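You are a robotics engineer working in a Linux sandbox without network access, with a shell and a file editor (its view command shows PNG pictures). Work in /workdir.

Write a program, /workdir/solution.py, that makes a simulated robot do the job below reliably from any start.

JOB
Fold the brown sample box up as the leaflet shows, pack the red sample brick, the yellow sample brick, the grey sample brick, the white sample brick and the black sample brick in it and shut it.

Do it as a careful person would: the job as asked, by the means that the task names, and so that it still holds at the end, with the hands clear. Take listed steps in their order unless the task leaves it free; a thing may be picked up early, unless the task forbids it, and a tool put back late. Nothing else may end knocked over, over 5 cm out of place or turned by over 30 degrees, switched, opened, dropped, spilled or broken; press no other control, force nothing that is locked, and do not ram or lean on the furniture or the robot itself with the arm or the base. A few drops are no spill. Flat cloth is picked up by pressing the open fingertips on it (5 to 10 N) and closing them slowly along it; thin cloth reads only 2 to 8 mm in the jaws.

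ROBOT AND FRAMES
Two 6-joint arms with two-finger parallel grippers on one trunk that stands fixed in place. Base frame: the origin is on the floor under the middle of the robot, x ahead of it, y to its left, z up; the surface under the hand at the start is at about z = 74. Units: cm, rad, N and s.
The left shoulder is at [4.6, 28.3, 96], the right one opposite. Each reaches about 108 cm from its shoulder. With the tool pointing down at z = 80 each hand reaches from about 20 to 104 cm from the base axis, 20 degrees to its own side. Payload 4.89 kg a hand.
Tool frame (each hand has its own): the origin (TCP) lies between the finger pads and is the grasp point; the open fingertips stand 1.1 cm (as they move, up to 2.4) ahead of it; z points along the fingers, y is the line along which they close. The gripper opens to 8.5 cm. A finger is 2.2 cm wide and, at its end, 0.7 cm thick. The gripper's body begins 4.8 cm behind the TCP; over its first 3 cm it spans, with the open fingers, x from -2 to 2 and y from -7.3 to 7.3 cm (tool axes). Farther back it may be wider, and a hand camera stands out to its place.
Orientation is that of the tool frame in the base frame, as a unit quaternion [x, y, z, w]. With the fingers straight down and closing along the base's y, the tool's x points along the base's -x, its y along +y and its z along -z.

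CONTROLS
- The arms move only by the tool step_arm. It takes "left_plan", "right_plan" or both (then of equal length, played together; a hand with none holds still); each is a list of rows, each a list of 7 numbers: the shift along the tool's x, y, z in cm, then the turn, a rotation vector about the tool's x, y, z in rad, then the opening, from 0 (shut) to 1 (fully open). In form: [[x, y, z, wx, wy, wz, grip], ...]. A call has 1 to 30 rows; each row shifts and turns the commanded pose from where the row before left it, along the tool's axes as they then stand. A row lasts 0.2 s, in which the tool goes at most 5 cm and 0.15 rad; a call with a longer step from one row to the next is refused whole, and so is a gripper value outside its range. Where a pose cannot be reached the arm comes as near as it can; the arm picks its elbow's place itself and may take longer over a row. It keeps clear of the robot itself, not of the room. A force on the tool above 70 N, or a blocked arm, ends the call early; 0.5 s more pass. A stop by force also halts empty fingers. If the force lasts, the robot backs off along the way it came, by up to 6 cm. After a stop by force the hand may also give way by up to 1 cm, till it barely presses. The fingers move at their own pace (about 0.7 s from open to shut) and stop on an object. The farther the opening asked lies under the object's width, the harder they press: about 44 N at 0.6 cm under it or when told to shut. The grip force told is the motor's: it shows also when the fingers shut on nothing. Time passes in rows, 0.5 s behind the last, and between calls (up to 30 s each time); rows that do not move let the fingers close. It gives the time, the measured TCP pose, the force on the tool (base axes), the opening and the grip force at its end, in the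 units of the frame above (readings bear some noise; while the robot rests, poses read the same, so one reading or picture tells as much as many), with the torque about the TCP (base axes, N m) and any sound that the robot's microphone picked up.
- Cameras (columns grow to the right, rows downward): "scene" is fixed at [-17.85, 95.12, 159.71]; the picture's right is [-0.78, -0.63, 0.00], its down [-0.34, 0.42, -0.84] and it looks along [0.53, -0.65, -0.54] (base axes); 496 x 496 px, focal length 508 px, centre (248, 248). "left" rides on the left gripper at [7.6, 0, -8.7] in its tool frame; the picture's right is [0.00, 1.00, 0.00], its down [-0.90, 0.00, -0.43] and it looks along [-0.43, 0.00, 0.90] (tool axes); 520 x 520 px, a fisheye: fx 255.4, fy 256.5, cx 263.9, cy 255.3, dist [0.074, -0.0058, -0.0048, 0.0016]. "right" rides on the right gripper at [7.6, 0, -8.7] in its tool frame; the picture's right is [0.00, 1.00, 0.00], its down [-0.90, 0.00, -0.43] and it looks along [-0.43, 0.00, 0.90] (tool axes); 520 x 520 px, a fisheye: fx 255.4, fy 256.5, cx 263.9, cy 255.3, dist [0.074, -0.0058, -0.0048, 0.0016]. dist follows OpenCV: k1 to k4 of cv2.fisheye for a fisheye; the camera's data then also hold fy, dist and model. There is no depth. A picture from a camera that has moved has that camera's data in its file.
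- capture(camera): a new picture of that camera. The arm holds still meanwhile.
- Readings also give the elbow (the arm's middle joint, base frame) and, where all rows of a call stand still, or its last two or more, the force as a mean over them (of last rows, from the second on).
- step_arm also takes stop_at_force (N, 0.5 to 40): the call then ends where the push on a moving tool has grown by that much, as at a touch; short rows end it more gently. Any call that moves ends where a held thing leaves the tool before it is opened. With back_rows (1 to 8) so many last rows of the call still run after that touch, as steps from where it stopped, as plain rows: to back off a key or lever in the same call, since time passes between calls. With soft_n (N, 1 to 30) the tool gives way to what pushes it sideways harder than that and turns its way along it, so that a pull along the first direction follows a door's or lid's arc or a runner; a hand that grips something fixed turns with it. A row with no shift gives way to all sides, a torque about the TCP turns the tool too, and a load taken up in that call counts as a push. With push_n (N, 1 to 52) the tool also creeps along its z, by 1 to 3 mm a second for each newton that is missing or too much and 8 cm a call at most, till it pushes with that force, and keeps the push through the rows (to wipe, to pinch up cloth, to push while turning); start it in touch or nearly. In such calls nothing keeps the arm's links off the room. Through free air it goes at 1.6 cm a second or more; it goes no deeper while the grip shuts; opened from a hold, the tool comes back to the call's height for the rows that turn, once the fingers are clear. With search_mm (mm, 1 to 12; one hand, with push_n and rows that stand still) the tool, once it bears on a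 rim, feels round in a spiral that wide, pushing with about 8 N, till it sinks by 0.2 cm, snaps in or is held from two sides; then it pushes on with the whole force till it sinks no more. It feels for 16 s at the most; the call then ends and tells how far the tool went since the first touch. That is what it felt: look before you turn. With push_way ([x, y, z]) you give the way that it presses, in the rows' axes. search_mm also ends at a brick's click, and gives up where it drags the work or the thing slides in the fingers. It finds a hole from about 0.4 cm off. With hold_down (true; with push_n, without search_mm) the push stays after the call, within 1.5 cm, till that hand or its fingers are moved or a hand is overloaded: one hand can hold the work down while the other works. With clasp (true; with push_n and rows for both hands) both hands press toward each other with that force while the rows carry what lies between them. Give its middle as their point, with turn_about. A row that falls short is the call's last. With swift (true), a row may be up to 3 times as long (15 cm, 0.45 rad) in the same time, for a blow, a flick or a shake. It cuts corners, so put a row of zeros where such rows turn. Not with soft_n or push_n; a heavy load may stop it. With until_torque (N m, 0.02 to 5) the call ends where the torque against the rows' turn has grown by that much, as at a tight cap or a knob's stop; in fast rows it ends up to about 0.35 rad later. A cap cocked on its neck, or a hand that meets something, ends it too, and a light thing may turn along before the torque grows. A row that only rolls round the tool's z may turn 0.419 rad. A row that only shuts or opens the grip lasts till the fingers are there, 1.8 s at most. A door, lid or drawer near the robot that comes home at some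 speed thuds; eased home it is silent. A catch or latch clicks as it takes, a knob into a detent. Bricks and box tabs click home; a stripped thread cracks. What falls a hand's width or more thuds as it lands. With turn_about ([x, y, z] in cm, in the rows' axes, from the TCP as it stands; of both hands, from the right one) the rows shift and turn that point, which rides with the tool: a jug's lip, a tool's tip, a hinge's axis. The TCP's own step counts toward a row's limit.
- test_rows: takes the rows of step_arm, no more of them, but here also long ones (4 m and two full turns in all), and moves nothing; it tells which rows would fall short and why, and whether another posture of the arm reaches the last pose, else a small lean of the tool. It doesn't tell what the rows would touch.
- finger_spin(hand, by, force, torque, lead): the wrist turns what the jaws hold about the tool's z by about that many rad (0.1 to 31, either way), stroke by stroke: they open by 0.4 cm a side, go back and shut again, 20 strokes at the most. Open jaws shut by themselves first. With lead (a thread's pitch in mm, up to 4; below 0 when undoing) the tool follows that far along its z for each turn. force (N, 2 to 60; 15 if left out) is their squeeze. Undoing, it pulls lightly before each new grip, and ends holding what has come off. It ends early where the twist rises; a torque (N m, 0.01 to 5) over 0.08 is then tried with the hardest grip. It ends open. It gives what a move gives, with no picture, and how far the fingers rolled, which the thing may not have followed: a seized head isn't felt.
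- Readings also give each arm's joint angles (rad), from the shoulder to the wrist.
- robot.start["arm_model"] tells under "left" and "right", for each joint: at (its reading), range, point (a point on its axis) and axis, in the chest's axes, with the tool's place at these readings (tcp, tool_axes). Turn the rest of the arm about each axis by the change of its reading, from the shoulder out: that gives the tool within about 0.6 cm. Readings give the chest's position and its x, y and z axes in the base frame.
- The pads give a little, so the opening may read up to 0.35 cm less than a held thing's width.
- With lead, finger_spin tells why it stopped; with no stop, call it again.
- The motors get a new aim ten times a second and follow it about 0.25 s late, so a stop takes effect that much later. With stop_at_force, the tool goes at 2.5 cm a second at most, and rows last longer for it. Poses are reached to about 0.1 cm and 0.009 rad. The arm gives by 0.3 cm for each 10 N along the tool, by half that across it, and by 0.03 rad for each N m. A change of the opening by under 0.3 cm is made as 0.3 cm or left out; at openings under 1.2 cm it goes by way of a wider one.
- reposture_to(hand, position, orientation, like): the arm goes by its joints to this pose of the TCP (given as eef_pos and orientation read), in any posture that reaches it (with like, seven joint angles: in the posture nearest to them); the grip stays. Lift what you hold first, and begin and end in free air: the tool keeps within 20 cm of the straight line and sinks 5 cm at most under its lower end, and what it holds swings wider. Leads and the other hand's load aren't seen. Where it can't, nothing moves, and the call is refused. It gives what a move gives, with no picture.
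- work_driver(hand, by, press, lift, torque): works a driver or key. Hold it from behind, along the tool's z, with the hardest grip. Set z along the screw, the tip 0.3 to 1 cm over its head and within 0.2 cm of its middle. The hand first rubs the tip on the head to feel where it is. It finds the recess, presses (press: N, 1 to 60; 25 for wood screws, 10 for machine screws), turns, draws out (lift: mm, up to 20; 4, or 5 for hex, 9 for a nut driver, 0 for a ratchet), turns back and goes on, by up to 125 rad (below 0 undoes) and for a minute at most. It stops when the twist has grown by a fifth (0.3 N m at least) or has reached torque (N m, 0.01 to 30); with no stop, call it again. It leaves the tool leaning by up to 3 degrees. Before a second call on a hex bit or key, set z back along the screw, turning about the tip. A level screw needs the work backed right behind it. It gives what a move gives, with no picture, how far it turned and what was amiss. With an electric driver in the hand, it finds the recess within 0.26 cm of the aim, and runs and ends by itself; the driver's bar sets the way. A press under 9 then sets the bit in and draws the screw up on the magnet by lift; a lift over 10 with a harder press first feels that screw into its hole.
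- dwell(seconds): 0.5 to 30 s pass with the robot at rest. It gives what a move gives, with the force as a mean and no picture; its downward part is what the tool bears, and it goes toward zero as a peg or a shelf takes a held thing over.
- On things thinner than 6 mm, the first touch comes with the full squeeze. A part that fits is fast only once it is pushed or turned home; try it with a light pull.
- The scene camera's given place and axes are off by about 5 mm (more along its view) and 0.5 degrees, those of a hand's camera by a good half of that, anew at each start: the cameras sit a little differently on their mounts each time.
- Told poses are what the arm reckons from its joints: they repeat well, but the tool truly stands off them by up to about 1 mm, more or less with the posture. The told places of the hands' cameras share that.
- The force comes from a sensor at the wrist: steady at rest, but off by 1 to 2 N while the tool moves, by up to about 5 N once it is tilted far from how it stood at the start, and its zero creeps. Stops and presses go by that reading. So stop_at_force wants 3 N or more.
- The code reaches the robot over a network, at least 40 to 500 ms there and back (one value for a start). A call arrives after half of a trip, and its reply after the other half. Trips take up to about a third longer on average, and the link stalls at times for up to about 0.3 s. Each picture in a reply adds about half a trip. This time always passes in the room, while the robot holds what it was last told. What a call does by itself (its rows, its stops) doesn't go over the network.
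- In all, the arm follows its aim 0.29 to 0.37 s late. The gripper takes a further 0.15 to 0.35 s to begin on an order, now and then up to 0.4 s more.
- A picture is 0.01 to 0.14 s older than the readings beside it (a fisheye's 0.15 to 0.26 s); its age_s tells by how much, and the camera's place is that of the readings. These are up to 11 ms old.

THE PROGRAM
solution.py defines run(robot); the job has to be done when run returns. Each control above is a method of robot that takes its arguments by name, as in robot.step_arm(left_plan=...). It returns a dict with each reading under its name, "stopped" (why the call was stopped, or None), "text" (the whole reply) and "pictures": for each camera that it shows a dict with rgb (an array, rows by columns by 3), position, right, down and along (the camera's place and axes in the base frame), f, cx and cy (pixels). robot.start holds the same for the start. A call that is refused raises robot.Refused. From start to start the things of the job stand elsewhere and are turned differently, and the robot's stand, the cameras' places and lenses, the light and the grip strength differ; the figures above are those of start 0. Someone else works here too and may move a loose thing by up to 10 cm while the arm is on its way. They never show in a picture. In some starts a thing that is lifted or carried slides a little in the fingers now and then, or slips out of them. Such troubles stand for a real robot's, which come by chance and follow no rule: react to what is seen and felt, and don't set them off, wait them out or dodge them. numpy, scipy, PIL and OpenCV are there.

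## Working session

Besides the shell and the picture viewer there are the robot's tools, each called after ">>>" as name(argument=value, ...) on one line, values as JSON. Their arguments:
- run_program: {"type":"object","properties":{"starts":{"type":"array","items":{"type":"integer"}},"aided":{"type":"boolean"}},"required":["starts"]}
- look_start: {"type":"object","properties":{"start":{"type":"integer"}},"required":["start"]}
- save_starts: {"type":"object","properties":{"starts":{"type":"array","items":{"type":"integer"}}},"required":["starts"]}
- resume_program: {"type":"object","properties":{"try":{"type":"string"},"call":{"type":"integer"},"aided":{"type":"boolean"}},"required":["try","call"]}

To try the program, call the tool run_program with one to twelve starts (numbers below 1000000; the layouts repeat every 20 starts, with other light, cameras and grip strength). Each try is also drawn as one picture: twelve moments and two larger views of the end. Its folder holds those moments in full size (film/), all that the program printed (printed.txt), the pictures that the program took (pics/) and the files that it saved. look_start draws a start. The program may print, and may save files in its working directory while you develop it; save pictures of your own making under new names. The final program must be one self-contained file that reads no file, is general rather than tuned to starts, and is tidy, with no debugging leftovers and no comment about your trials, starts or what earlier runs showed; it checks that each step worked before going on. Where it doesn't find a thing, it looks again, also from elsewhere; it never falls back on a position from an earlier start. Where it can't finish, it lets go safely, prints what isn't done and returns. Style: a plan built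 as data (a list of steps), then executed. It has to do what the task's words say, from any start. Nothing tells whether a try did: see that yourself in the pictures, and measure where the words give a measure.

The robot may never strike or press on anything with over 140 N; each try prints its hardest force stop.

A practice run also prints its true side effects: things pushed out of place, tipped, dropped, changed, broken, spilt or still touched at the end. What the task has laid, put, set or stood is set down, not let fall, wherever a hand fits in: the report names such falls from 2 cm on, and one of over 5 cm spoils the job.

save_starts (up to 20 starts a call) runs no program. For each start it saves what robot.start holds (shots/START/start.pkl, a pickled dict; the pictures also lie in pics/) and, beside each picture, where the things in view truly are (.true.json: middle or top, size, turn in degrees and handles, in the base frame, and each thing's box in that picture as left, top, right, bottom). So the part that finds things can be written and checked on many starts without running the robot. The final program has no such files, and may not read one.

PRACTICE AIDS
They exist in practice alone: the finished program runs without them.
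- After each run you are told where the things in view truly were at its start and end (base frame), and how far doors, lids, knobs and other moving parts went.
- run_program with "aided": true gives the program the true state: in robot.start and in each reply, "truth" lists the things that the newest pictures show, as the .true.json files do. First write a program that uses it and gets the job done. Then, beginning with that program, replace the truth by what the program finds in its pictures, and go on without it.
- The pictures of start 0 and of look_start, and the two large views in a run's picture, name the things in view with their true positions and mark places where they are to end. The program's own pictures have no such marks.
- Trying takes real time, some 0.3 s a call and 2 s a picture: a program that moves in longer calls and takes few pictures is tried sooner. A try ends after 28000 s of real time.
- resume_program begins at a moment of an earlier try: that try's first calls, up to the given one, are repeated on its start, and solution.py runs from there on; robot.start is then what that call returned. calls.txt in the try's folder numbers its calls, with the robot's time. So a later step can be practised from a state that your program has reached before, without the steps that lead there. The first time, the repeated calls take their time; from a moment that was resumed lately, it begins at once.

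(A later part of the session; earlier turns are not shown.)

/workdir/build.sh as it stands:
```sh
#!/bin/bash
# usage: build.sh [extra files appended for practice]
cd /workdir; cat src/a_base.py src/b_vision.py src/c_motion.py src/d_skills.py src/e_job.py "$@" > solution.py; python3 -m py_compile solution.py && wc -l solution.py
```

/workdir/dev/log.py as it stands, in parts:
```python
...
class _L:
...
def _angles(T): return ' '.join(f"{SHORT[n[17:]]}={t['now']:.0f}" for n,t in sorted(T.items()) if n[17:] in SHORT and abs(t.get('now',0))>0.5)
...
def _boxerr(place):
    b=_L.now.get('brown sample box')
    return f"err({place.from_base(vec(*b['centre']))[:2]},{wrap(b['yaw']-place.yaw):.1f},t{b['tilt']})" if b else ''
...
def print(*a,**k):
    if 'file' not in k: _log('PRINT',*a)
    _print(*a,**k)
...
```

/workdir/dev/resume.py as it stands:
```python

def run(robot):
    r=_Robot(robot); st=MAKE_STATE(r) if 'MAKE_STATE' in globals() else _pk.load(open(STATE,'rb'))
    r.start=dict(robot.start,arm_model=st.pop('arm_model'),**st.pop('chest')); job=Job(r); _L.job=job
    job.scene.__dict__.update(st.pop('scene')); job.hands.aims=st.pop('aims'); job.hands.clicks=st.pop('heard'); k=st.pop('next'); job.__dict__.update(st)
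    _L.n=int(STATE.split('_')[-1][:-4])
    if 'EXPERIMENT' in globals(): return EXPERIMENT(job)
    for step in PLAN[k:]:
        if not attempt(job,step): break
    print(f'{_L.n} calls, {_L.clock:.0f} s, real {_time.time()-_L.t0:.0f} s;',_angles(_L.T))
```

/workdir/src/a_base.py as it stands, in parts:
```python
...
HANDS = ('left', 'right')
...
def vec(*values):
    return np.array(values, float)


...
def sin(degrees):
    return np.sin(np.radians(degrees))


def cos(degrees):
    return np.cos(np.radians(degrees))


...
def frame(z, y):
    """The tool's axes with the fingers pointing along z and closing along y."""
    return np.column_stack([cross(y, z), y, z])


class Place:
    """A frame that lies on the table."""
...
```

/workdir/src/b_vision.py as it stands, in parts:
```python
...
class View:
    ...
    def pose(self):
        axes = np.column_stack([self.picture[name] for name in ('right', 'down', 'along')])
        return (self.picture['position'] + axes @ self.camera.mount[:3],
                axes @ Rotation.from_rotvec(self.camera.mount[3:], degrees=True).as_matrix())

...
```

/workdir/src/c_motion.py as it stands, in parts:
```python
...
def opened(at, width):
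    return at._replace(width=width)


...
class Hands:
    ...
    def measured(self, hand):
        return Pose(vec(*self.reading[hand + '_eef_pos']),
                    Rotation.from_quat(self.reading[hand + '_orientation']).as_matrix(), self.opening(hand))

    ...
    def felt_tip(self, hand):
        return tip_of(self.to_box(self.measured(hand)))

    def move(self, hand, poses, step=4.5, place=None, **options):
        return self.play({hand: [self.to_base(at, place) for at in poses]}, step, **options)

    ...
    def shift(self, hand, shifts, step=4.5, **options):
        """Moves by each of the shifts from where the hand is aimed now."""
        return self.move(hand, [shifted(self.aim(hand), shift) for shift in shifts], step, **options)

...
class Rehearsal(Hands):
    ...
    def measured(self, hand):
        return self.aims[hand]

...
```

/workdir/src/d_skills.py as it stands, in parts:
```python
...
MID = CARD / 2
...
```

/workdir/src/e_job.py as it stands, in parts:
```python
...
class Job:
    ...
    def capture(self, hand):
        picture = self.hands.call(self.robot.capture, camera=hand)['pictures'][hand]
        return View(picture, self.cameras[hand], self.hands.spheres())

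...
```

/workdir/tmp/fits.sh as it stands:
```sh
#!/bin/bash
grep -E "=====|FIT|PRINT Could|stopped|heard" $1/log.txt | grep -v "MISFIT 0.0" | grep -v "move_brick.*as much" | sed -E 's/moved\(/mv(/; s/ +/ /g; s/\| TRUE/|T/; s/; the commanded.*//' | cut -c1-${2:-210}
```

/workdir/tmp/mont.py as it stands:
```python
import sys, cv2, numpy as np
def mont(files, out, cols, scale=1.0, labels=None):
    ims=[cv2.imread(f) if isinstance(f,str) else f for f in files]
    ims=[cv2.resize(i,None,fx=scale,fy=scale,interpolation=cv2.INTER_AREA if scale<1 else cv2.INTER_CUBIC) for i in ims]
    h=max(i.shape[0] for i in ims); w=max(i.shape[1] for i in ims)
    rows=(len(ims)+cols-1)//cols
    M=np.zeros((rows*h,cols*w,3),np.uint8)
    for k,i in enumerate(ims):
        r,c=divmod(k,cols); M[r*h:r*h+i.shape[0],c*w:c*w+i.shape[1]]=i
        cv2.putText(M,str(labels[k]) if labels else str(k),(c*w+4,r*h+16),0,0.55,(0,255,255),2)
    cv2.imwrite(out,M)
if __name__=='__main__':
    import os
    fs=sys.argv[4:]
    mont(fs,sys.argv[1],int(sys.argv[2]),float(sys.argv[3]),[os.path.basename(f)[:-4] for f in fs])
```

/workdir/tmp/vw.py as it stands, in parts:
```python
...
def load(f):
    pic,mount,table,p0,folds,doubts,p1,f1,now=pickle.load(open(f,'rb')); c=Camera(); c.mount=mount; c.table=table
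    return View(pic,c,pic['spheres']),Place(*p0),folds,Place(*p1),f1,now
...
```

```bash
cd /workdir; tmp/fits.sh runs/041_start15 230 | head -60; awk '/===== fold the other side/,/PRINT Could not/' runs/041_start15/log.txt | cut -c1-230
```

```text
[0 0s] ===== find the blank and the bricks
[44 60s] FIT (67.64,-4.28,79.8) mv([ 0.24 -0.1 ],-0.2) err([ 0.01 -0.16],0.2,t0) agree 568 |T [ 0.03 -0.41 0.91 -0.27 0.11 -0.35] [ 0.57 0.14 0.11 0.48 -0.23 -0.27]
[64 99s] FIT (67.64,-4.40,79.6) mv([-0.12 -0.02],-0.1) err([ 0.13 -0.14],0.4,t0) agree 990 |T [-0.07 -0.23 0.63 -0.28 0.1 -0.05] [-0.01 0.13 0.12 0.43 0.19 0.05]
[64 99s] MISFIT 0.7
[64 99s] MISFIT 3.0
[64 99s] ===== fold one side wall up
[149 240s] FIT (67.81,-4.38,79.7) mv([ 0.05 -0.17],0.1) err([0.08 0.03],0.3,t0) agree 134 |T 
[149 240s] MISFIT 0.7
[157 257s] FIT (67.61,-4.37,79.7) mv([-0.03 0.2 ],-0.0) err([ 0.11 -0.17],0.3,t0) agree 114 |T 
[176 298s] FIT (67.66,-4.56,79.7) mv([-0.17 -0.08],0.0) err([ 0.1 -0.23],0.3,t0) agree 112 Rs=84 |T RBe=-1 Rs=83
[176 298s] ===== bring the blank in front of the robot
[184 314s] FIT (67.88,-4.56,79.8) mv([ 0.04 -0.22],0.0) err([ 0.06 -0. ],0.2,t0) agree 130 Rs=85 |T RBe=-1 Rs=83
[184 314s] MISFIT 1.7
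[198 346s] FIT (50.84,-6.07,-89.7) mv([ 0.07 -0.16],0.3) err([-0.07 -0.14],-0.3,t0) agree 107 Rs=83 |T RBe=-1 RFe=-1 Rs=83
[198 346s] ===== fold the other side wall up
[202 350s] FIT (50.85,-6.08,-89.7) mv([0.02 0.01],-0.0) err([-0.08 -0.15],-0.3,t0) agree 107 Rs=83 |T RBe=-1 RFe=-1 Rs=83
[202 350s] MISFIT 2.7
[210 367s] FIT (50.58,-6.04,-89.7) mv([-0.04 -0.27],0.0) err([-0.04 0.22],-0.3,t0) agree 90 Rs=84 |T RBe=-1 RFe=-1 Rs=83
[210 367s] MISFIT 1.0
[229 407s] FIT (50.61,-6.08,-89.6) mv([0.03 0.03],0.0) err([-0.07 0.19],-0.4,t0) agree 90 Rs=84 |T RBe=-1 RFe=-1 Rs=83
[229 407s] PRINT Could not fold the other side wall up: the left side stands at -0 degrees.
[240 430s] FIT (50.85,-6.07,-89.6) mv([0. 0.24],0.0) err([-0.07 -0.05],-0.4,t0) agree 108 Ls=-2 Rs=83 |T RBe=-1 RFe=-1 Rs=83
[240 430s] MISFIT 0.7
[248 447s] FIT (50.60,-6.09,-89.6) mv([ 0.01 -0.25],0.0) err([-0.09 0.2 ],-0.4,t0) agree 90 Rs=84 |T RBe=-1 RFe=-1 Rs=83
[267 487s] FIT (50.65,-6.10,-89.5) mv([0.01 0.05],0.1) err([-0.1 0.15],-0.5,t0) agree 91 Rs=84 |T RBe=-1 RFe=-1 Rs=83
[267 487s] MISFIT 0.7
[267 487s] PRINT Could not fold the other side wall up: the left side stands at -0 degrees.
[278 510s] FIT (50.91,-6.09,-89.5) mv([-0.01 0.26],0.0) err([-0.09 -0.11],-0.5,t0) agree 108 Rs=83 |T RBe=-1 RFe=-1 Rs=83
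[286 527s] FIT (50.68,-6.09,-89.5) mv([-0. -0.23],0.0) err([-0.09 0.22],-0.5,t0) agree 90 Rs=84 |T RBe=-1 RFe=-1 Rs=83
[305 567s] FIT (50.73,-6.11,-89.5) mv([0.02 0.05],0.0) err([-0.01 0.17],-0.5,t0) agree 91 Ls=5 Rs=84 |T Ls=6 RBe=-1 RFe=-1 Rs=83
[305 567s] MISFIT 0.7
[305 567s] PRINT Could not fold the other side wall up: the left side stands at 5 degrees.
[198 346s] ===== fold the other side wall up
[199 347s] look>hover>reach:732  r:[ 7.24  2.2  18.88] F[ 0. -0.  0.] w3.20 r1 
[200 348s] look>hover>reach:734  r:[ 7.24  2.19 18.97] F[ 0. -0.  0.] w3.20 r1 
[201 350s] see>look>hover:856  r:[ 7.24  2.19 18.96] F[ 0. -0.  0.] w3.20 r2 
[202 350s] capture right 25 see>look>capture:1262
[202 350s]   FIT (50.85,-6.08,-89.7) moved([0.02 0.01],-0.0) err([-0.08 -0.15],-0.3,t0) agree 107 Rs=83 | TRUE RBe=-1 RFe=-1 Rs=83
[202 350s]   MISFIT 2.7
[203 356s] fold_second_side>press_floor>reach:732  r:[ 2.96  0.13 10.03] F[-0.  1.  0.] w0.00 r26 
[204 357s] fold_second_side>press_floor>reach:734  r:[ 2.89 -0.04  3.  ] F[-0.  1.  0.] w0.00 r2 
[205 358s] fold_second_side>press_floor:863  r:[2.9  0.01 0.72] F[0. 1. 1.] w0.00 r1 
[206 360s] fold_second_side>press_floor:864  r:[ 2.89 -0.01  0.63] F[ 1. -4. 21.] w0.00 r6 push_n=22 
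[207 365s] look>hover>reach:732  l:[-7.96  2.1  19.19] F[ 0. -0.  1.] w5.03 r19 
[208 366s] look>hover>reach:734  l:[-8.01  2.24 19.25] F[-0. -1.  0.] w5.03 r1 
[209 367s] see>look>hover:856  l:[-8.02  2.23 19.24] F[ 0. -1.  0.] w5.03 r2 
[210 367s] capture left 26 see>look>capture:1262
[210 367s]   FIT (50.58,-6.04,-89.7) moved([-0.04 -0.27],0.0) err([-0.04  0.22],-0.3,t0) agree 90 Rs=84 | TRUE RBe=-1 RFe=-1 Rs=83
[210 367s]   MISFIT 1.0
[211 371s] fold_second_side>fold_side>reach:732  l:[-10.59  -0.03  10.03] F[1. 0. 1.] w8.50 r13 
[212 372s] fold_second_side>fold_side>reach:734  l:[-10.62  -0.     3.23] F[-0.  0.  1.] w8.50 r2 
[213 373s] fold_second_side>fold_side:931  l:[-10.63   0.05   0.53] F[0. 0. 1.] w8.50 r1 
[214 375s] fold_second_side>fold_side:932  l:[-10.6    0.07   0.24] F[ 0. -0.  1.] w8.50 r6 push_n=4 
[215 376s] fold_second_side>fold_side:935  l:[-10.12   0.04   0.28] F[-0. -0.  0.] w8.50 r2 
[216 378s] fold_second_side>fold_side:936  l:[-9.04  0.07  0.42] F[-2. -0.  5.] w8.54 r5 push_n=15 
[217 380s] fold_second_side>fold_side:938  l:[-5.42  0.03  2.73] F[ 0. -0.  0.] w8.50 r8 push_n=15 
[218 381s] fold_second_side>fold_side:940  l:[-6.84  0.05  2.75] F[1. 0. 0.] w8.50 r1 
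[219 384s] fold_second_side>fold_side:943  l:[-11.78   0.03   0.65] F[-0.  0.  0.] w5.03 r10 
[220 386s] fold_second_side>fold_side:945  l:[-11.44   0.02   0.82] F[-2.  0.  3.] w5.07 r4 push_n=6 
[221 388s] fold_second_side>fold_side:947  l:[-9.14 -0.01  4.38] F[ 1.  1. -0.] w5.03 r9 push_n=6 
[222 391s] fold_second_side>fold_side:952  l:[-4.93  0.01  2.92] F[1. 2. 1.] w5.03 r10 
[223 398s] fold_second_side>fold_side>wait:675  r:[2.93 0.31 0.63] F[-0. -0. 21.] w0.00 r0 seconds=6 
[224 400s] fold_second_side>fold_side:954  l:[-9.11  0.04  4.1 ] F[2. 2. 1.] w5.03 r10 
[225 401s] fold_second_side>fold_side>rise:720  l:[-9.12  0.   12.1 ] F[ 1.  2. -0.] w5.03 r2 
[226 405s] look>hover>reach:732  l:[-7.56  2.24 19.12] F[ 0. -0. -0.] w5.03 r15 
[227 406s] look>hover>reach:734  l:[-7.67  2.23 19.15] F[ 1. -0.  0.] w5.03 r1 
[228 407s] see>look>hover:856  l:[-7.66  2.2  19.16] F[ 0. -0.  0.] w5.03 r2 
[229 407s] capture left 27 see>look>capture:1262
[229 407s]   FIT (50.61,-6.08,-89.6) moved([0.03 0.03],0.0) err([-0.07  0.19],-0.4,t0) agree 90 Rs=84 | TRUE RBe=-1 RFe=-1 Rs=83
[229 407s]   MISFIT 0.0
[229 407s] PRINT Could not fold the other side wall up: the left side stands at -0 degrees.
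```

```bash
cd /workdir; for d in runs/041_*; do echo $d; grep -E "fold_side:(931|932|935|936|938|945|947)" $d/log.txt | sed -E 's/fold_(first|second)_side>fold_side//' | cut -c1-120; done
```

```text
runs/041_start0
[127 223s] :931  r:[10.64  0.05  0.47] F[ 0.  0. -0.] w8.47 r1 
[128 226s] :932  r:[10.67  0.04  0.12] F[0. 0. 4.] w8.53 r6 push_n=4 
[129 227s] :935  r:[10.14  0.05  0.16] F[1. 1. 2.] w8.53 r2 
[130 229s] :936  r:[9.8  0.03 0.12] F[12.  1.  4.] w8.55 r5 push_n=15 
[131 231s] :938  r:[9.08 0.02 2.35] F[ 9.  1. -0.] w8.55 r8 push_n=15 
[134 236s] :945  r:[11.35  0.01  0.69] F[4. 2. 0.] w5.05 r4 push_n=6 
[135 239s] :947  r:[10.69 -0.01  4.03] F[ 6.  0. -2.] w5.05 r9 push_n=6 
[183 343s] :931  l:[-10.67  -0.01   0.53] F[-0.  1.  1.] w8.53 r1 
[184 345s] :932  l:[-10.7    0.03   0.17] F[-0.  1.  3.] w8.53 r6 push_n=4 
[185 347s] :935  l:[-10.16   0.     0.19] F[-3.  0.  2.] w8.53 r2 
[186 349s] :936  l:[-9.98  0.04  0.15] F[-13.  -1.   1.] w8.55 r5 push_n=15 
[187 351s] :938  l:[-8.97 -0.    2.55] F[-0.  1. -1.] w8.53 r8 push_n=15 
[190 356s] :945  l:[-11.63   0.01   0.68] F[-6. -1. -0.] w5.08 r4 push_n=6 
[191 359s] :947  l:[-11.01  -0.01   3.85] F[-2. -1. -5.] w5.05 r9 push_n=6 
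runs/041_start1
runs/041_start10
[143 255s] :931  r:[10.57 -0.03  0.51] F[0. 0. 0.] w8.53 r1 
[144 257s] :932  r:[10.6  -0.03  0.18] F[ 1. -0.  4.] w8.53 r6 push_n=4 
[145 258s] :935  r:[10.04  0.04  0.17] F[ 1. -0.  2.] w8.53 r2 
[146 260s] :936  r:[9.72 0.   0.14] F[11.  1.  3.] w8.57 r5 push_n=15 
[147 263s] :938  r:[8.93 0.01 2.41] F[9. 1. 0.] w8.57 r8 push_n=15 
[150 267s] :945  r:[11.2   0.03  0.77] F[5. 1. 1.] w5.08 r4 push_n=6 
[151 270s] :947  r:[10.49  0.01  4.  ] F[ 3. -0. -2.] w5.08 r9 push_n=6 
[199 374s] :931  l:[-10.59  -0.04   0.51] F[ 0. -1.  0.] w8.53 r1 
[200 376s] :932  l:[-10.64  -0.06   0.18] F[-2. -1.  5.] w8.53 r6 push_n=4 
[201 378s] :935  l:[-10.1   -0.05   0.21] F[-2. -1.  3.] w8.53 r2 
[202 380s] :936  l:[-9.9  -0.07  0.17] F[-14.   1.   1.] w8.57 r5 push_n=15 
[203 382s] :938  l:[-9.18 -0.06  2.59] F[-9. -1.  0.] w8.57 r8 push_n=15 
[206 387s] :945  l:[-11.48   0.01   0.7 ] F[-5. -1.  1.] w5.08 r4 push_n=6 
[207 390s] :947  l:[-10.68  -0.     3.92] F[-1. -2. -4.] w5.04 r9 push_n=6 
runs/041_start11
[111 206s] :931  r:[10.64  0.08  0.51] F[-0.  0.  0.] w8.47 r1 
[112 209s] :932  r:[10.66 -0.01  0.12] F[-1.  0.  3.] w8.53 r6 push_n=4 
[113 210s] :935  r:[10.17  0.04  0.15] F[ 1. -0.  2.] w8.53 r2 
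[114 212s] :936  r:[9.89 0.01 0.1 ] F[12.  1.  3.] w8.55 r5 push_n=15 
[115 215s] :938  r:[9.16 0.02 2.51] F[10.  1.  1.] w8.55 r8 push_n=15 
[118 220s] :945  r:[11.43 -0.    0.62] F[5. 0. 1.] w5.08 r4 push_n=6 
[119 223s] :947  r:[10.61 -0.03  3.84] F[ 2.  2. -4.] w5.05 r9 push_n=6 
[166 322s] :931  l:[-10.58  -0.07   0.58] F[ 0. -0.  1.] w8.53 r1 
[167 324s] :932  l:[-10.62  -0.02   0.23] F[-0.  1.  3.] w8.53 r6 push_n=4 
[168 325s] :935  l:[-10.17  -0.01   0.2 ] F[-5.  0.  3.] w8.55 r2 
[169 327s] :936  l:[-10.05  -0.03   0.19] F[-12.   1.   2.] w8.55 r5 push_n=15 
[170 330s] :938  l:[-9.34 -0.03  2.56] F[-8.  0.  0.] w8.55 r8 push_n=15 
[173 335s] :945  l:[-11.57  -0.04   0.75] F[-6. -0.  0.] w5.12 r4 push_n=6 
[174 338s] :947  l:[-10.88  -0.01   3.99] F[-4.  0. -4.] w5.08 r9 push_n=6 
runs/041_start14
[141 237s] :931  r:[-10.65   0.03   0.42] F[0. 1. 1.] w8.47 r1 
[142 239s] :932  r:[-10.62   0.07   0.18] F[1. 0. 3.] w8.52 r6 push_n=4 
[143 240s] :935  r:[-10.1    0.02   0.18] F[-1.  1.  3.] w8.52 r2 
[144 242s] :936  r:[-9.79  0.03  0.12] F[-12.   1.   3.] w8.56 r5 push_n=15 
[145 244s] :938  r:[-9.01  0.04  2.49] F[-11.  -0.  -0.] w8.56 r8 push_n=15 
[148 248s] :945  r:[-11.29   0.01   0.73] F[-6.  1.  2.] w5.08 r4 push_n=6 
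[149 251s] :947  r:[-10.58   0.02   3.93] F[-3.  1.  0.] w5.04 r9 push_n=6 
runs/041_start15
[160 264s] :931  l:[10.54  0.04  0.56] F[ 0. -0.  1.] w8.50 r1 
[161 266s] :932  l:[10.58 -0.    0.13] F[-1.  0.  5.] w8.50 r6 push_n=4 
[162 268s] :935  l:[10.12  0.02  0.13] F[2. 0. 3.] w8.50 r2 
[163 269s] :936  l:[ 9.87 -0.04  0.1 ] F[15. -0.  2.] w8.54 r5 push_n=15 
[164 272s] :938  l:[ 9.18 -0.02  2.45] F[ 9. -1.  0.] w8.54 r8 push_n=15 
[167 276s] :945  l:[11.45  0.07  0.59] F[ 5. -1.  2.] w5.11 r4 push_n=6 
[168 279s] :947  l:[10.66  0.09  3.86] F[ 2. -3. -2.] w5.07 r9 push_n=6 
[213 373s] :931  l:[-10.63   0.05   0.53] F[0. 0. 1.] w8.50 r1 
[214 375s] :932  l:[-10.6    0.07   0.24] F[ 0. -0.  1.] w8.50 r6 push_n=4 
[215 376s] :935  l:[-10.12   0.04   0.28] F[-0. -0.  0.] w8.50 r2 
[216 378s] :936  l:[-9.04  0.07  0.42] F[-2. -0.  5.] w8.54 r5 push_n=15 
[217 380s] :938  l:[-5.42  0.03  2.73] F[ 0. -0.  0.] w8.50 r8 push_n=15 
[220 386s] :945  l:[-11.44   0.02   0.82] F[-2.  0.  3.] w5.07 r4 push_n=6 
[221 388s] :947  l:[-9.14 -0.01  4.38] F[ 1.  1. -0.] w5.03 r9 push_n=6 
[251 453s] :931  l:[-10.58  -0.03   0.5 ] F[0. 0. 2.] w8.50 r1 
[252 455s] :932  l:[-10.62  -0.04   0.25] F[0. 0. 1.] w8.50 r6 push_n=4 
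[253 456s] :935  l:[-10.06  -0.04   0.27] F[-1.  0.  1.] w8.50 r2 
[254 458s] :936  l:[-9.12  0.06  0.43] F[-2. -0.  5.] w8.50 r5 push_n=15 
[255 460s] :938  l:[-5.71 -0.03  2.72] F[ 0. -0.  1.] w8.50 r8 push_n=15 
[258 465s] :945  l:[-11.56   0.06   0.79] F[-2.  0.  5.] w5.07 r4 push_n=6 
[259 468s] :947  l:[-9.28  0.04  4.38] F[ 1.  1. -0.] w5.03 r9 push_n=6 
[289 533s] :931  l:[-10.68  -0.     0.55] F[0. 0. 1.] w8.50 r1 
[290 535s] :932  l:[-10.61   0.01   0.22] F[1. 0. 1.] w8.50 r6 push_n=4 
[291 536s] :935  l:[-10.11   0.01   0.23] F[0. 0. 1.] w8.50 r2 
[292 538s] :936  l:[-8.97  0.05  0.42] F[-3.  1.  5.] w8.54 r5 push_n=15 
[293 540s] :938  l:[-5.57  0.02  2.71] F[ 0. -0.  1.] w8.50 r8 push_n=15 
[296 545s] :945  l:[-11.76   0.05   0.59] F[-5. -0.  1.] w5.11 r4 push_n=6 
[297 548s] :947  l:[-10.99   0.     3.94] F[1. 2. 0.] w5.03 r9 push_n=6 
runs/041_start17
[127 206s] :931  r:[-10.67   0.06   0.51] F[-0. -0.  0.] w8.47 r1 
[128 208s] :932  r:[-10.57   0.     0.19] F[ 0. -1.  3.] w8.52 r6 push_n=4 
[129 209s] :935  r:[-10.18   0.01   0.21] F[-3. -0.  4.] w8.52 r2 
[130 210s] :936  r:[-9.96  0.04  0.18] F[-13.  -1.   4.] w8.57 r5 push_n=15 
[131 213s] :938  r:[-9.21  0.03  2.43] F[-10.  -2.  -0.] w8.57 r8 push_n=15 
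[134 217s] :945  r:[-11.47  -0.04   0.77] F[-4. -1.  2.] w5.11 r4 push_n=6 
[135 220s] :947  r:[-10.75  -0.     3.97] F[-3. -2. -2.] w5.09 r9 push_n=6 
[188 341s] :931  r:[10.57  0.03  0.58] F[-1.  0.  1.] w8.52 r1 
[189 343s] :932  r:[10.59  0.02  0.22] F[ 0. -0.  5.] w8.52 r6 push_n=4 
[190 344s] :935  r:[10.09  0.03  0.22] F[2. 0. 3.] w8.52 r2 
[191 346s] :936  r:[9.94 0.03 0.16] F[14.  0.  4.] w8.57 r5 push_n=15 
[192 348s] :938  r:[9.19 0.01 2.53] F[10.  0.  1.] w8.57 r8 push_n=15 
[195 352s] :945  r:[11.46  0.01  0.73] F[ 5. -2.  0.] w5.16 r4 push_n=6 
[196 355s] :947  r:[10.69  0.02  4.01] F[ 2.  1. -2.] w5.09 r9 push_n=6 
runs/041_start7
```

```bash
cd /workdir; ls runs/041_start10 runs/041_start10/pics | head -150 | tr '\n' ' '; for d in runs/041_*; do echo $d; grep -E "fold_ear:(970|973|977)" $d/log.txt | sed -E 's/fold_ear>fold_ear//' | cut -c1-70 | paste - - - - - | sed -E 's/ +/ /g; s/\[[0-9]+ [0-9]+s\] :9[0-9]+//g'; done
```

```text
runs/041_start10: cal_044.pkl cal_064.pkl calls.txt film film.png fit_132.pkl fit_140.pkl fit_159.pkl fit_171.pkl fit_184.pkl fit_188.pkl fit_196.pkl fit_215.pkl fit_223.pkl fit_231.pkl fit_244.pkl fit_257.pkl fit_269.pkl fit_277.pkl fit_291.pkl fit_299.pkl fit_312.pkl log.txt pics printed.txt solution.py state_00_64.pkl state_01_159.pkl state_02_184.pkl state_03_215.pkl state_04_244.pkl state_05_320.pkl  runs/041_start10/pics: 000_left.json 000_left.png 000_right.json 000_right.png 000_scene.json 000_scene.png 001_left.json 001_left.png 002_right.json 002_right.png 014_left.json 014_left.png 019_left.json 019_left.png 024_left.json 024_left.png 029_left.json 029_left.png 037_right.json 037_right.png 042_right.json 042_right.png 047_right.json 047_right.png 051_right.json 051_right.png 059_left.json 059_left.png 064_left.json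 064_left.png 072_right.json 072_right.png 077_right.json 077_right.png 085_left.json 085_left.png 106_right.json 106_right.png 123_right.json 123_right.png 141_right.json 141_right.png 161_left.json 161_left.png 170_right.json 170_right.png 192_right.json 192_right.png 206_right.json 206_right.png 220_right.json 220_right.png 224_right.json 224_right.png 233_left.json 233_left.png 254_left.json 254_left.png 263_right.json 263_right.png 271_left.json 271_left.png 286_left.json 286_left.png 300_left.json 300_left.png 313_right.json 313_right.png 321_left.json 321_left.png 336_right.json 336_right.png 345_left.json 345_left.png 359_left.json 359_left.png runs/041_start0
 l:[-9.6 -6.65 1. ] F[ 0. -0. -0.] w6.00 r16 	 l:[-8.75 -5.93 0.97] F[ 0. -1. -0.] w3.40 r3 	 l:[-8.88 -5.31 0.99] F[ 0. -1. -0.] w2.25 r2 	 l:[-9.09 -5.01 0.98] F[-1. -1. -0.] w1.52 r2 	 l:[-7.95 -4.99 8.02] F[ 0. 1. -0.] w4.05 r9 
 l:[-9.54 6.58 1.01] F[ 0. 2. -0.] w6.05 r16 	 l:[-8.75 5.83 0.96] F[ 0. 2. -0.] w3.45 r3 	 l:[-8.82 5.29 0.99] F[ 0. 1. -0.] w2.25 r2 	 l:[-9.1 4.98 0.97] F[-4. 3. -0.] w1.35 r2 	 l:[-7.96 5.02 8.05] F[ 0. 1. -0.] w4.00 r9 
 r:[ 9.68 -6.69 0.97] F[-0. -1. 1.] w6.00 r16 	 r:[ 8.83 -5.94 0.94] F[-0. -1. 0.] w3.40 r3 	 r:[ 8.9 -5.38 0.92] F[-0. -1. -0.] w2.20 r2 	 r:[ 9.08 -5.05 0.91] F[-1. -1. -0.] w1.55 r2 	 r:[ 8.02 -4.98 8.11] F[-0. 0. 0.] w4.05 r9 
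 r:[9.62 6.68 0.95] F[-1. 2. 1.] w6.05 r16 	 r:[8.75 5.9 0.97] F[ 0. 1. -0.] w3.45 r3 	 r:[8.83 5.31 0.96] F[-0. 1. 0.] w2.27 r2 	 r:[9.07 5.04 0.94] F[1. 2. 0.] w1.27 r2 	 r:[7.94 4.9 7.98] F[-0. 1. -0.] w4.00 r9 
runs/041_start1
runs/041_start10
 l:[-9.68 -6.91 0.93] F[-3. -8. -0.] w6.01 r16 	 l:[-8.74 -6.08 0.91] F[-1. -7. -1.] w3.38 r3 	 l:[-8.78 -5.48 0.92] F[ 2. -6. -1.] w2.30 r2 	 l:[-9. -5.17 0.94] F[-1. -6. 0.] w1.51 r2 	 l:[-7.89 -5.04 7.91] F[ 2. -5. -2.] w4.00 r9 
 l:[-9.57 6.61 1.02] F[-0. 0. 1.] w6.05 r16 	 l:[-8.74 5.87 1.06] F[-1. 0. 0.] w3.46 r3 	 l:[-8.83 5.26 1.06] F[-1. 0. -0.] w2.23 r2 	 l:[-9.03 5.04 1.05] F[-2. 1. 0.] w1.48 r2 	 l:[-7.96 4.9 8.03] F[ 0. -0. -0.] w4.00 r9 
 l:[-9.59 6.77 1.13] F[-2. 5. 3.] w6.05 r16 stops 	 l:[-8.76 5.85 0.99] F[-1. 0. 0.] w3.46 r3 stops s	 l:[-8.78 5.3 1.02] F[-1. 0. 1.] w2.23 r2 stops s	 l:[-9.03 4.98 0.97] F[-2. 1. 0.] w1.48 r2 stops s	 l:[-7.96 4.97 8.09] F[ 0. -0. -0.] w3.96 r9 stops s
runs/041_start11
 l:[-9.66 -6.68 0.95] F[ 1. -1. 1.] w6.05 r16 	 l:[-8.85 -5.87 0.92] F[ 1. -1. 0.] w3.45 r3 	 l:[-8.9 -5.27 0.93] F[ 0. -2. -0.] w2.27 r2 	 l:[-9.2 -5.07 0.89] F[-2. -2. 0.] w1.32 r2 	 l:[-7.87 -4.93 8.03] F[0. 0. 0.] w4.05 r9 
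 l:[-9.51 6.67 1.04] F[1. 1. 0.] w6.05 r16 	 l:[-8.66 5.98 1.02] F[0. 1. 0.] w3.45 r3 	 l:[-8.79 5.37 1.08] F[-1. 1. 0.] w2.27 r2 	 l:[-9.09 5.08 1.03] F[-5. 1. 2.] w1.20 r2 	 l:[-7.88 4.93 8.08] F[ 0. 0. -0.] w3.95 r9 
 r:[ 9.7 -6.61 1.02] F[-1. -1. 0.] w6.00 r16 	 r:[ 8.84 -5.85 1.03] F[-0. -1. -0.] w3.40 r3 	 r:[ 8.9 -5.26 1.06] F[-0. -1. 0.] w2.25 r2 	 r:[ 9.12 -4.91 1.02] F[-0. -1. -0.] w1.45 r2 	 r:[ 8.01 -5. 8.03] F[-1. -0. -0.] w4.05 r9 
 r:[9.62 6.59 1.07] F[-1. 1. 0.] w6.05 r16 	 r:[8.77 5.81 1.08] F[0. 1. 0.] w3.45 r3 	 r:[8.85 5.24 1.1 ] F[-0. 1. -0.] w2.27 r2 	 r:[9.05 5.01 1.08] F[2. 2. 0.] w1.32 r2 	 r:[7.99 4.89 7.99] F[-0. 0. -0.] w4.00 r9 
runs/041_start14
runs/041_start15
runs/041_start17
 l:[-9.63 -6.63 1.01] F[ 1. -1. 1.] w6.00 r16 	 l:[-8.83 -5.88 0.99] F[ 1. -1. 0.] w3.41 r3 	 l:[-8.9 -5.34 1.01] F[-0. -2. -0.] w2.23 r2 	 l:[-9.11 -4.98 0.98] F[-0. -2. 0.] w1.61 r2 	 l:[-8.01 -4.99 8.05] F[ 0. -0. -0.] w4.03 r9 
 l:[-9.59 6.79 1.12] F[0. 1. 0.] w6.05 r16 	 l:[-8.7 5.95 1.08] F[ 0. 1. -0.] w3.43 r3 	 l:[-8.77 5.39 1.05] F[0. 1. 0.] w2.28 r2 	 l:[-9.12 5.17 1.04] F[-2. 2. -0.] w1.20 r2 	 l:[-7.93 4.91 8.02] F[ 0. -0. -0.] w4.01 r9 
 r:[ 9.6 -6.66 0.98] F[ 0. -1. 0.] w6.00 r16 	 r:[ 8.75 -5.86 0.94] F[ 0. -1. 0.] w3.41 r3 	 r:[ 8.83 -5.2 0.99] F[ 0. -1. 1.] w2.21 r2 	 r:[ 9.12 -5.04 0.95] F[ 3. -3. 0.] w1.27 r2 	 r:[ 7.91 -4.93 8.04] F[1. 0. 0.] w3.96 r9 
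 r:[9.55 6.57 1.06] F[0. 1. 0.] w6.00 r16 	 r:[8.7 5.84 1.06] F[0. 1. 1.] w3.41 r3 	 r:[8.76 5.26 1.09] F[1. 2. 0.] w2.23 r2 	 r:[9.05 5.04 1.08] F[4. 3. 1.] w1.32 r2 	 r:[7.98 4.88 7.99] F[ 0. 0. -0.] w4.01 r9 
runs/041_start7
```

```bash
cd /workdir; python3 tmp/mont.py tmp/m.png 3 1.0 runs/041_start10/pics/271_left.png runs/041_start10/pics/286_left.png runs/041_start10/pics/300_left.png; cat runs/041_start10/calls.txt | sed -n '268,290p' | cut -c1-150; python3 - <<'E'
import pickle
d=pickle.load(open('/workdir/runs/041_start10/fit_244.pkl','rb'))
for k,v in d[-1].items(): print(k,{a:b for a,b in v.items() if a not in('name',)})
E
```

```text
268 530.0 s step_arm
269 530.2 s capture
270 534.0 s step_arm
271 535.1 s step_arm
272 536.9 s step_arm
273 539.4 s step_arm
274 543.9 s step_arm
275 545.0 s step_arm
276 546.3 s step_arm
277 546.6 s capture
278 550.6 s step_arm
279 552.0 s step_arm
280 553.9 s step_arm
281 556.8 s step_arm
282 557.9 s step_arm
283 559.9 s step_arm
284 561.4 s step_arm
285 563.1 s step_arm
286 566.4 s step_arm
287 567.5 s step_arm
288 572.2 s step_arm
289 573.5 s step_arm
290 574.8 s step_arm
brown sample box {'centre': [51.4, 1.7, 74.2], 'size': [19.3, 14.8, 0.3], 'yaw': -91.0, 'tilt': 0, 'foot_top_z': [74.0, 74.3]}
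red sample brick {'centre': [48.6, -18.3, 74.9], 'size': [6.4, 3.0, 1.9], 'yaw': 144.0, 'tilt': 0, 'foot_top_z': [74.0, 75.9]}
brown sample box inside {'top': [51.5, 1.7, 74.3], 'size': [16.6, 11.1], 'yaw': -91.0}
yellow sample brick {'centre': [38.9, -23.3, 74.9], 'size': [6.4, 3.0, 1.9], 'yaw': 30.0, 'tilt': 0, 'foot_top_z': [74.0, 75.9]}
grey sample brick {'centre': [59.6, -23.3, 74.9], 'size': [6.4, 3.0, 1.9], 'yaw': 166.0, 'tilt': 0, 'foot_top_z': [74.0, 75.9]}
white sample brick {'centre': [39.1, 29.9, 74.9], 'size': [6.4, 3.0, 1.9], 'yaw': -151.0, 'tilt': 0, 'foot_top_z': [74.0, 75.9]}
black sample brick {'centre': [49.7, 28.0, 74.9], 'size': [6.4, 3.0, 1.9], 'yaw': -72.0, 'tilt': 0, 'foot_top_z': [74.0, 75.9]}
brown sample box right side {'centre': [51.2, -7.9, 76.5], 'moves': 'turns', 'axis': [-1.0, 0.01, 0.0], 'pivot': [51.3, -7.9, 74.2], 'now': 89.7, 'shut_open': [90.0, 0.0]}
brown sample box right back ear {'centre': [61.0, -8.1, 76.5], 'handles': [[63.0, -8.2, 76.1]], 'moves': 'turns', 'axis': [0.0, 0.0, 1.0], 'pivot': [58.3, -8.0, 76.6], 'now': -1.4, 'shut_open': [90.0, 0.0]}
brown sample box right front ear {'centre': [41.3, -7.9, 76.5], 'handles': [[39.0, -7.8, 76.1]], 'moves': 'turns', 'axis': [0.0, 0.0, -1.0], 'pivot': [44.2, -7.9, 76.6], 'now': -0.6, 'shut_open': [90.0, 0.0]}
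brown sample box back wall {'centre': [61.1, 1.6, 74.2], 'moves': 'turns', 'axis': [-0.01, -1.0, 0.0], 'pivot': [58.8, 1.6, 74.2], 'now': -0.1, 'shut_open': [90.0, 0.0]}
brown sample box front wall {'centre': [41.6, 1.8, 74.2], 'moves': 'turns', 'axis': [0.01, 1.0, 0.0], 'pivot': [44.0, 1.8, 74.2], 'now': 0.3, 'shut_open': [90.0, 0.0]}
brown sample box right lid wing {'centre': [70.6, -9.5, 74.2], 'handles': [[71.6, -10.8, 74.2]], 'moves': 'turns', 'axis': [-1.0, 0.01, 0.0], 'pivot': [70.3, -7.7, 74.2], 'now': 1.2, 'shut_open': [90.0, 0.0]}
brown sample box wall top {'centre': [38.9, 1.9, 74.2], 'moves': 'turns', 'axis': [0.01, 1.0, 0.0], 'pivot': [39.3, 1.9, 74.2], 'now': -0.0, 'shut_open': [90.0, 0.0]}
brown sample box left side {'centre': [51.5, 12.3, 76.3], 'moves': 'turns', 'axis': [1.0, -0.01, 0.0], 'pivot': [51.5, 11.4, 74.2], 'now': 66.1, 'shut_open': [90.0, 0.0]}
brown sample box lid {'centre': [70.4, 1.5, 74.2], 'moves': 'turns', 'axis': [-0.01, -1.0, 0.0], 'pivot': [63.5, 1.6, 74.2], 'now': 0.0, 'shut_open': [90.0, 0.0]}
```

View /workdir/tmp/m.png

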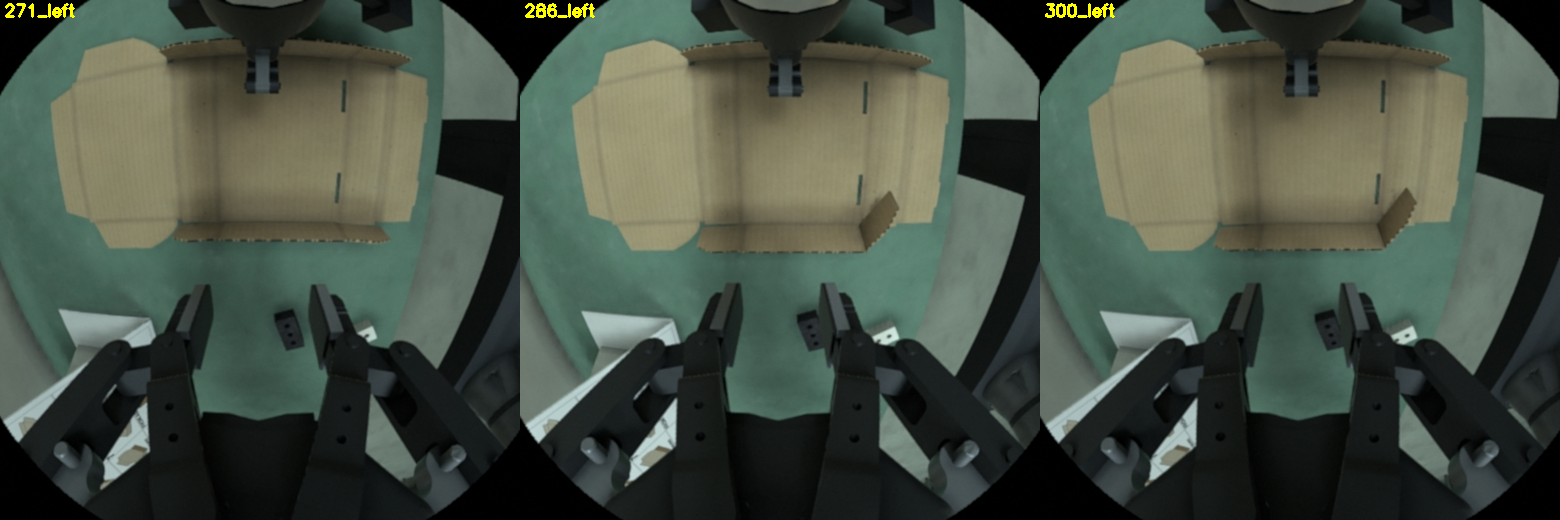

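```bash
cd /workdir; cat > dev/snap.py <<'E'

def snap(job,tag,*cams):
    for c in cams or ('scene',): job.robot.capture(camera=c)
    r=job.hands.reading
    print(tag,_angles(_L.now),_boxerr(job.scene.box),*[f"{h[0]}:{job.hands.felt_tip(h)} F{(job.scene.box.axes.T@vec(*r[h+'_contact_force'])).round(1)} w{r[h+'_opening']}" for h in HANDS])
def here(job,box,holding,left,right,**folds):
    job.scene.box=Place(*box); job.holding=holding; job.scene.folds.update({k.replace('_',' '):v for k,v in folds.items()})
    job.hands.aims={h:opened(job.hands.measured(h),w) for h,w in zip(HANDS,(left,right))}
E
cat > dev/x.py <<'E'
STATE='/workdir/runs/041_start10/state_03_215.pkl'
def EXPERIMENT(job):
    here(job,(51.37,1.72,-90.8),{'right':'side'},6,0)
    hands=job.hands; side,end,flip=-1,-1,-1; hand='left'
    R, inner = frame(-Z, flip * U), -flip * side
    def behind_ear(angle):
        depth = (3.6 * sin(angle) - MID * cos(angle) - np.interp(angle, (100, 140), (0.3, 0))
                 - np.interp(angle, (80, 100), (0.9, 0)))
        along = 3.6 * cos(angle) + MID * sin(angle) + 1.1 * min(1, max(2 * sin(angle), (angle - 60) / 30))
        return vec(side * (9.65 - depth), end * (7.2 + along), 1.0)
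    snap(job,'start','left','right','scene')
    hands.move(hand, [pose(behind_ear(a), R, 6, inner) for a in range(-10, 121, 10)], step=0.8)
    snap(job,'swept','left','right','scene')
    hands.shift(hand,[4*Z],step=1)
    snap(job,'up','left','right','scene')
E
./build.sh dev/log.py dev/resume.py dev/snap.py dev/x.py
```

```text
1796 solution.py
```

>>> resume_program(try="041_start10", call=233, aided=true)

```text
start 10: the program ran to its end; ended at 461 s after 11 calls; force stops 0; side effects: sample box right side is still touched; sample box left front ear is still touched; picture: runs/042_start10/film.png
truly, at the start (base frame, cm): brown sample box middle [64.4, 5.8, 74.1], turned -148.0 degrees; red sample brick middle [39.5, 0.7, 74.9], turned 144.0 degrees; brown sample box inside top [64.5, 5.6, 74.3], turned -148.0 degrees; yellow sample brick middle [39.1, -19.5, 74.9], turned 30.0 degrees; grey sample brick middle [59.9, -19.8, 74.9], turned 165.0 degrees; white sample brick middle [39.1, 29.9, 74.9], turned -151.0 degrees; black sample brick middle [37.5, 17.8, 74.9], turned -72.0 degrees; brown sample box right back ear middle [59.3, -8.8, 74.1], turned to 0.0 degrees (shut 90.0, open 0.0); brown sample box right lid wing middle [65.3, -16.4, 74.1], turned to 0.0 degrees (shut 90.0, open 0.0); brown sample box inner wall middle [56.4, 18.6, 74.1], turned to 0.0 degrees (shut 90.0, open 0.0); brown sample box wall top middle [57.8, 16.4, 74.1], turned to -0.0 degrees (shut 90.0, open 0.0); brown sample box front wall middle [59.2, 14.1, 74.1], turned to -0.0 degrees (shut 90.0, open 0.0); brown sample box left front ear middle [69.3, 20.6, 74.1], turned to -0.0 degrees (shut 90.0, open 0.0); brown sample box right side middle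 [54.2, -0.6, 74.1], turned to 0.0 degrees (shut 90.0, open 0.0); brown sample box right front ear middle [48.9, 7.9, 74.1], turned to -0.0 degrees (shut 90.0, open 0.0); brown sample box lid middle [74.4, -10.3, 74.1], turned to 0.0 degrees (shut 90.0, open 0.0)
truly, at the end (base frame, cm): brown sample box middle [51.4, 1.7, 74.2], turned -91.0 degrees; red sample brick middle [48.6, -18.3, 74.9], turned 144.0 degrees; brown sample box inside top [51.5, 1.7, 74.3], turned -91.0 degrees; yellow sample brick middle [38.9, -23.3, 74.9], turned 30.0 degrees; grey sample brick middle [59.6, -23.3, 74.9], turned 166.0 degrees; white sample brick middle [39.1, 29.9, 74.9], turned -151.0 degrees; black sample brick middle [49.7, 28.0, 74.9], turned -72.0 degrees; brown sample box right side middle [51.2, -7.9, 76.5], turned to 89.7 degrees (shut 90.0, open 0.0); brown sample box left front ear middle [45.4, 9.7, 77.3], turned to 109.6 degrees (shut 90.0, open 0.0); brown sample box right back ear middle [60.9, -8.1, 76.5], turned to -0.6 degrees (shut 90.0, open 0.0); brown sample box left side middle [51.6, 12.2, 76.4], turned to 70.4 degrees (shut 90.0, open 0.0); brown sample box front wall middle [41.6, 1.9, 74.2], turned to 0.0 degrees (shut 90.0, open 0.0); brown sample box right front ear middle [41.2, -7.8, 76.5], turned to -0.6 degrees (shut 90.0, open 0.0); brown sample box back wall middle [61.2, 1.6, 74.2], turned to -0.1 degrees (shut 90.0, open 0.0); brown sample box wall top middle [38.9, 1.9, 74.2], turned to -0.0 degrees (shut 90.0, open 0.0); brown sample box inner wall middle [36.3, 2.0, 74.2], turned to -0.0 degrees (shut 90.0, open 0.0)
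truly, parts that move: brown sample box right back ear turns from 90 (shut) to 0 (open) degrees: 0 at the start, -8.3 to 0.1 on the way, -0.6 at the end; brown sample box right lid wing turns from 90 (shut) to 0 (open) degrees: 0 at the start, 0 to 0 on the way, 0 at the end; brown sample box inner wall turns from 90 (shut) to 0 (open) degrees: 0 at the start, 0 to 0 on the way, -0 at the end; brown sample box wall top turns from 90 (shut) to 0 (open) degrees: -0 at the start, -0 to -0 on the way, -0 at the end; brown sample box front wall turns from 90 (shut) to 0 (open) degrees: -0 at the start, -0 to -0 on the way, 0 at the end; brown sample box left front ear turns from 90 (shut) to 0 (open) degrees: -0 at the start, -15.9 to 117.2 on the way, 109.6 at the end; brown sample box right side turns from 90 (shut) to 0 (open) degrees: 0 at the start, 0 to 138.5 on the way, 89.7 at the end; brown sample box right front ear turns from 90 (shut) to 0 (open) degrees: -0 at the start, -8.3 to -0 on the way, -0.6 at the end
start LFe=-4 Ls=83 RBe=-1 RFe=-1 Rs=90 err([ 0.02 -0.07],-0.2,t0) l:[-15.17  -9.81   1.  ] F[ 0.1 -0.9  0.3] w6.05 r:[9.68 2.19 0.74] F[ 0.1  0.  -0.1] w0.29
swept LFe=117 Ls=87 RBe=-1 RFe=-1 Rs=90 err([0.02 0.03],-0.2,t0) l:[-9.66 -6.68  1.09] F[ 0.  -1.6  0.6] w6.05 r:[9.66 2.2  0.73] F[ 0.2  0.5 -0.1] w0.29
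up LFe=110 Ls=70 RBe=-1 RFe=-1 Rs=90 err([0.02 0.03],-0.2,t0) l:[-9.66 -6.67  5.03] F[-0.1 -0.5 -0.5] w6.05 r:[9.66 2.19 0.72] F[ 0.1  0.3 -0.1] w0.29
```

```bash
cd /workdir; ls runs/042_start10/pics; python3 - <<'E'
import cv2,glob,numpy as np
fs=sorted(glob.glob('/workdir/runs/042_start10/pics/*.png'))
fs=[f for f in fs if 'scene' not in f][-4:]
print(fs)
ims=[cv2.resize(cv2.imread(f),None,fx=1.5,fy=1.5) for f in fs]
cv2.imwrite('/workdir/tmp/m.png',np.vstack([np.hstack(ims[:2]),np.hstack(ims[2:])]))
E
```

```text
276_left.json
276_left.png
277_right.json
277_right.png
278_scene.json
278_scene.png
280_left.json
280_left.png
281_right.json
281_right.png
282_scene.json
282_scene.png
284_left.json
284_left.png
285_right.json
285_right.png
286_scene.json
286_scene.png
['/workdir/runs/042_start10/pics/280_left.png', '/workdir/runs/042_start10/pics/281_right.png', '/workdir/runs/042_start10/pics/284_left.png', '/workdir/runs/042_start10/pics/285_right.png']
```

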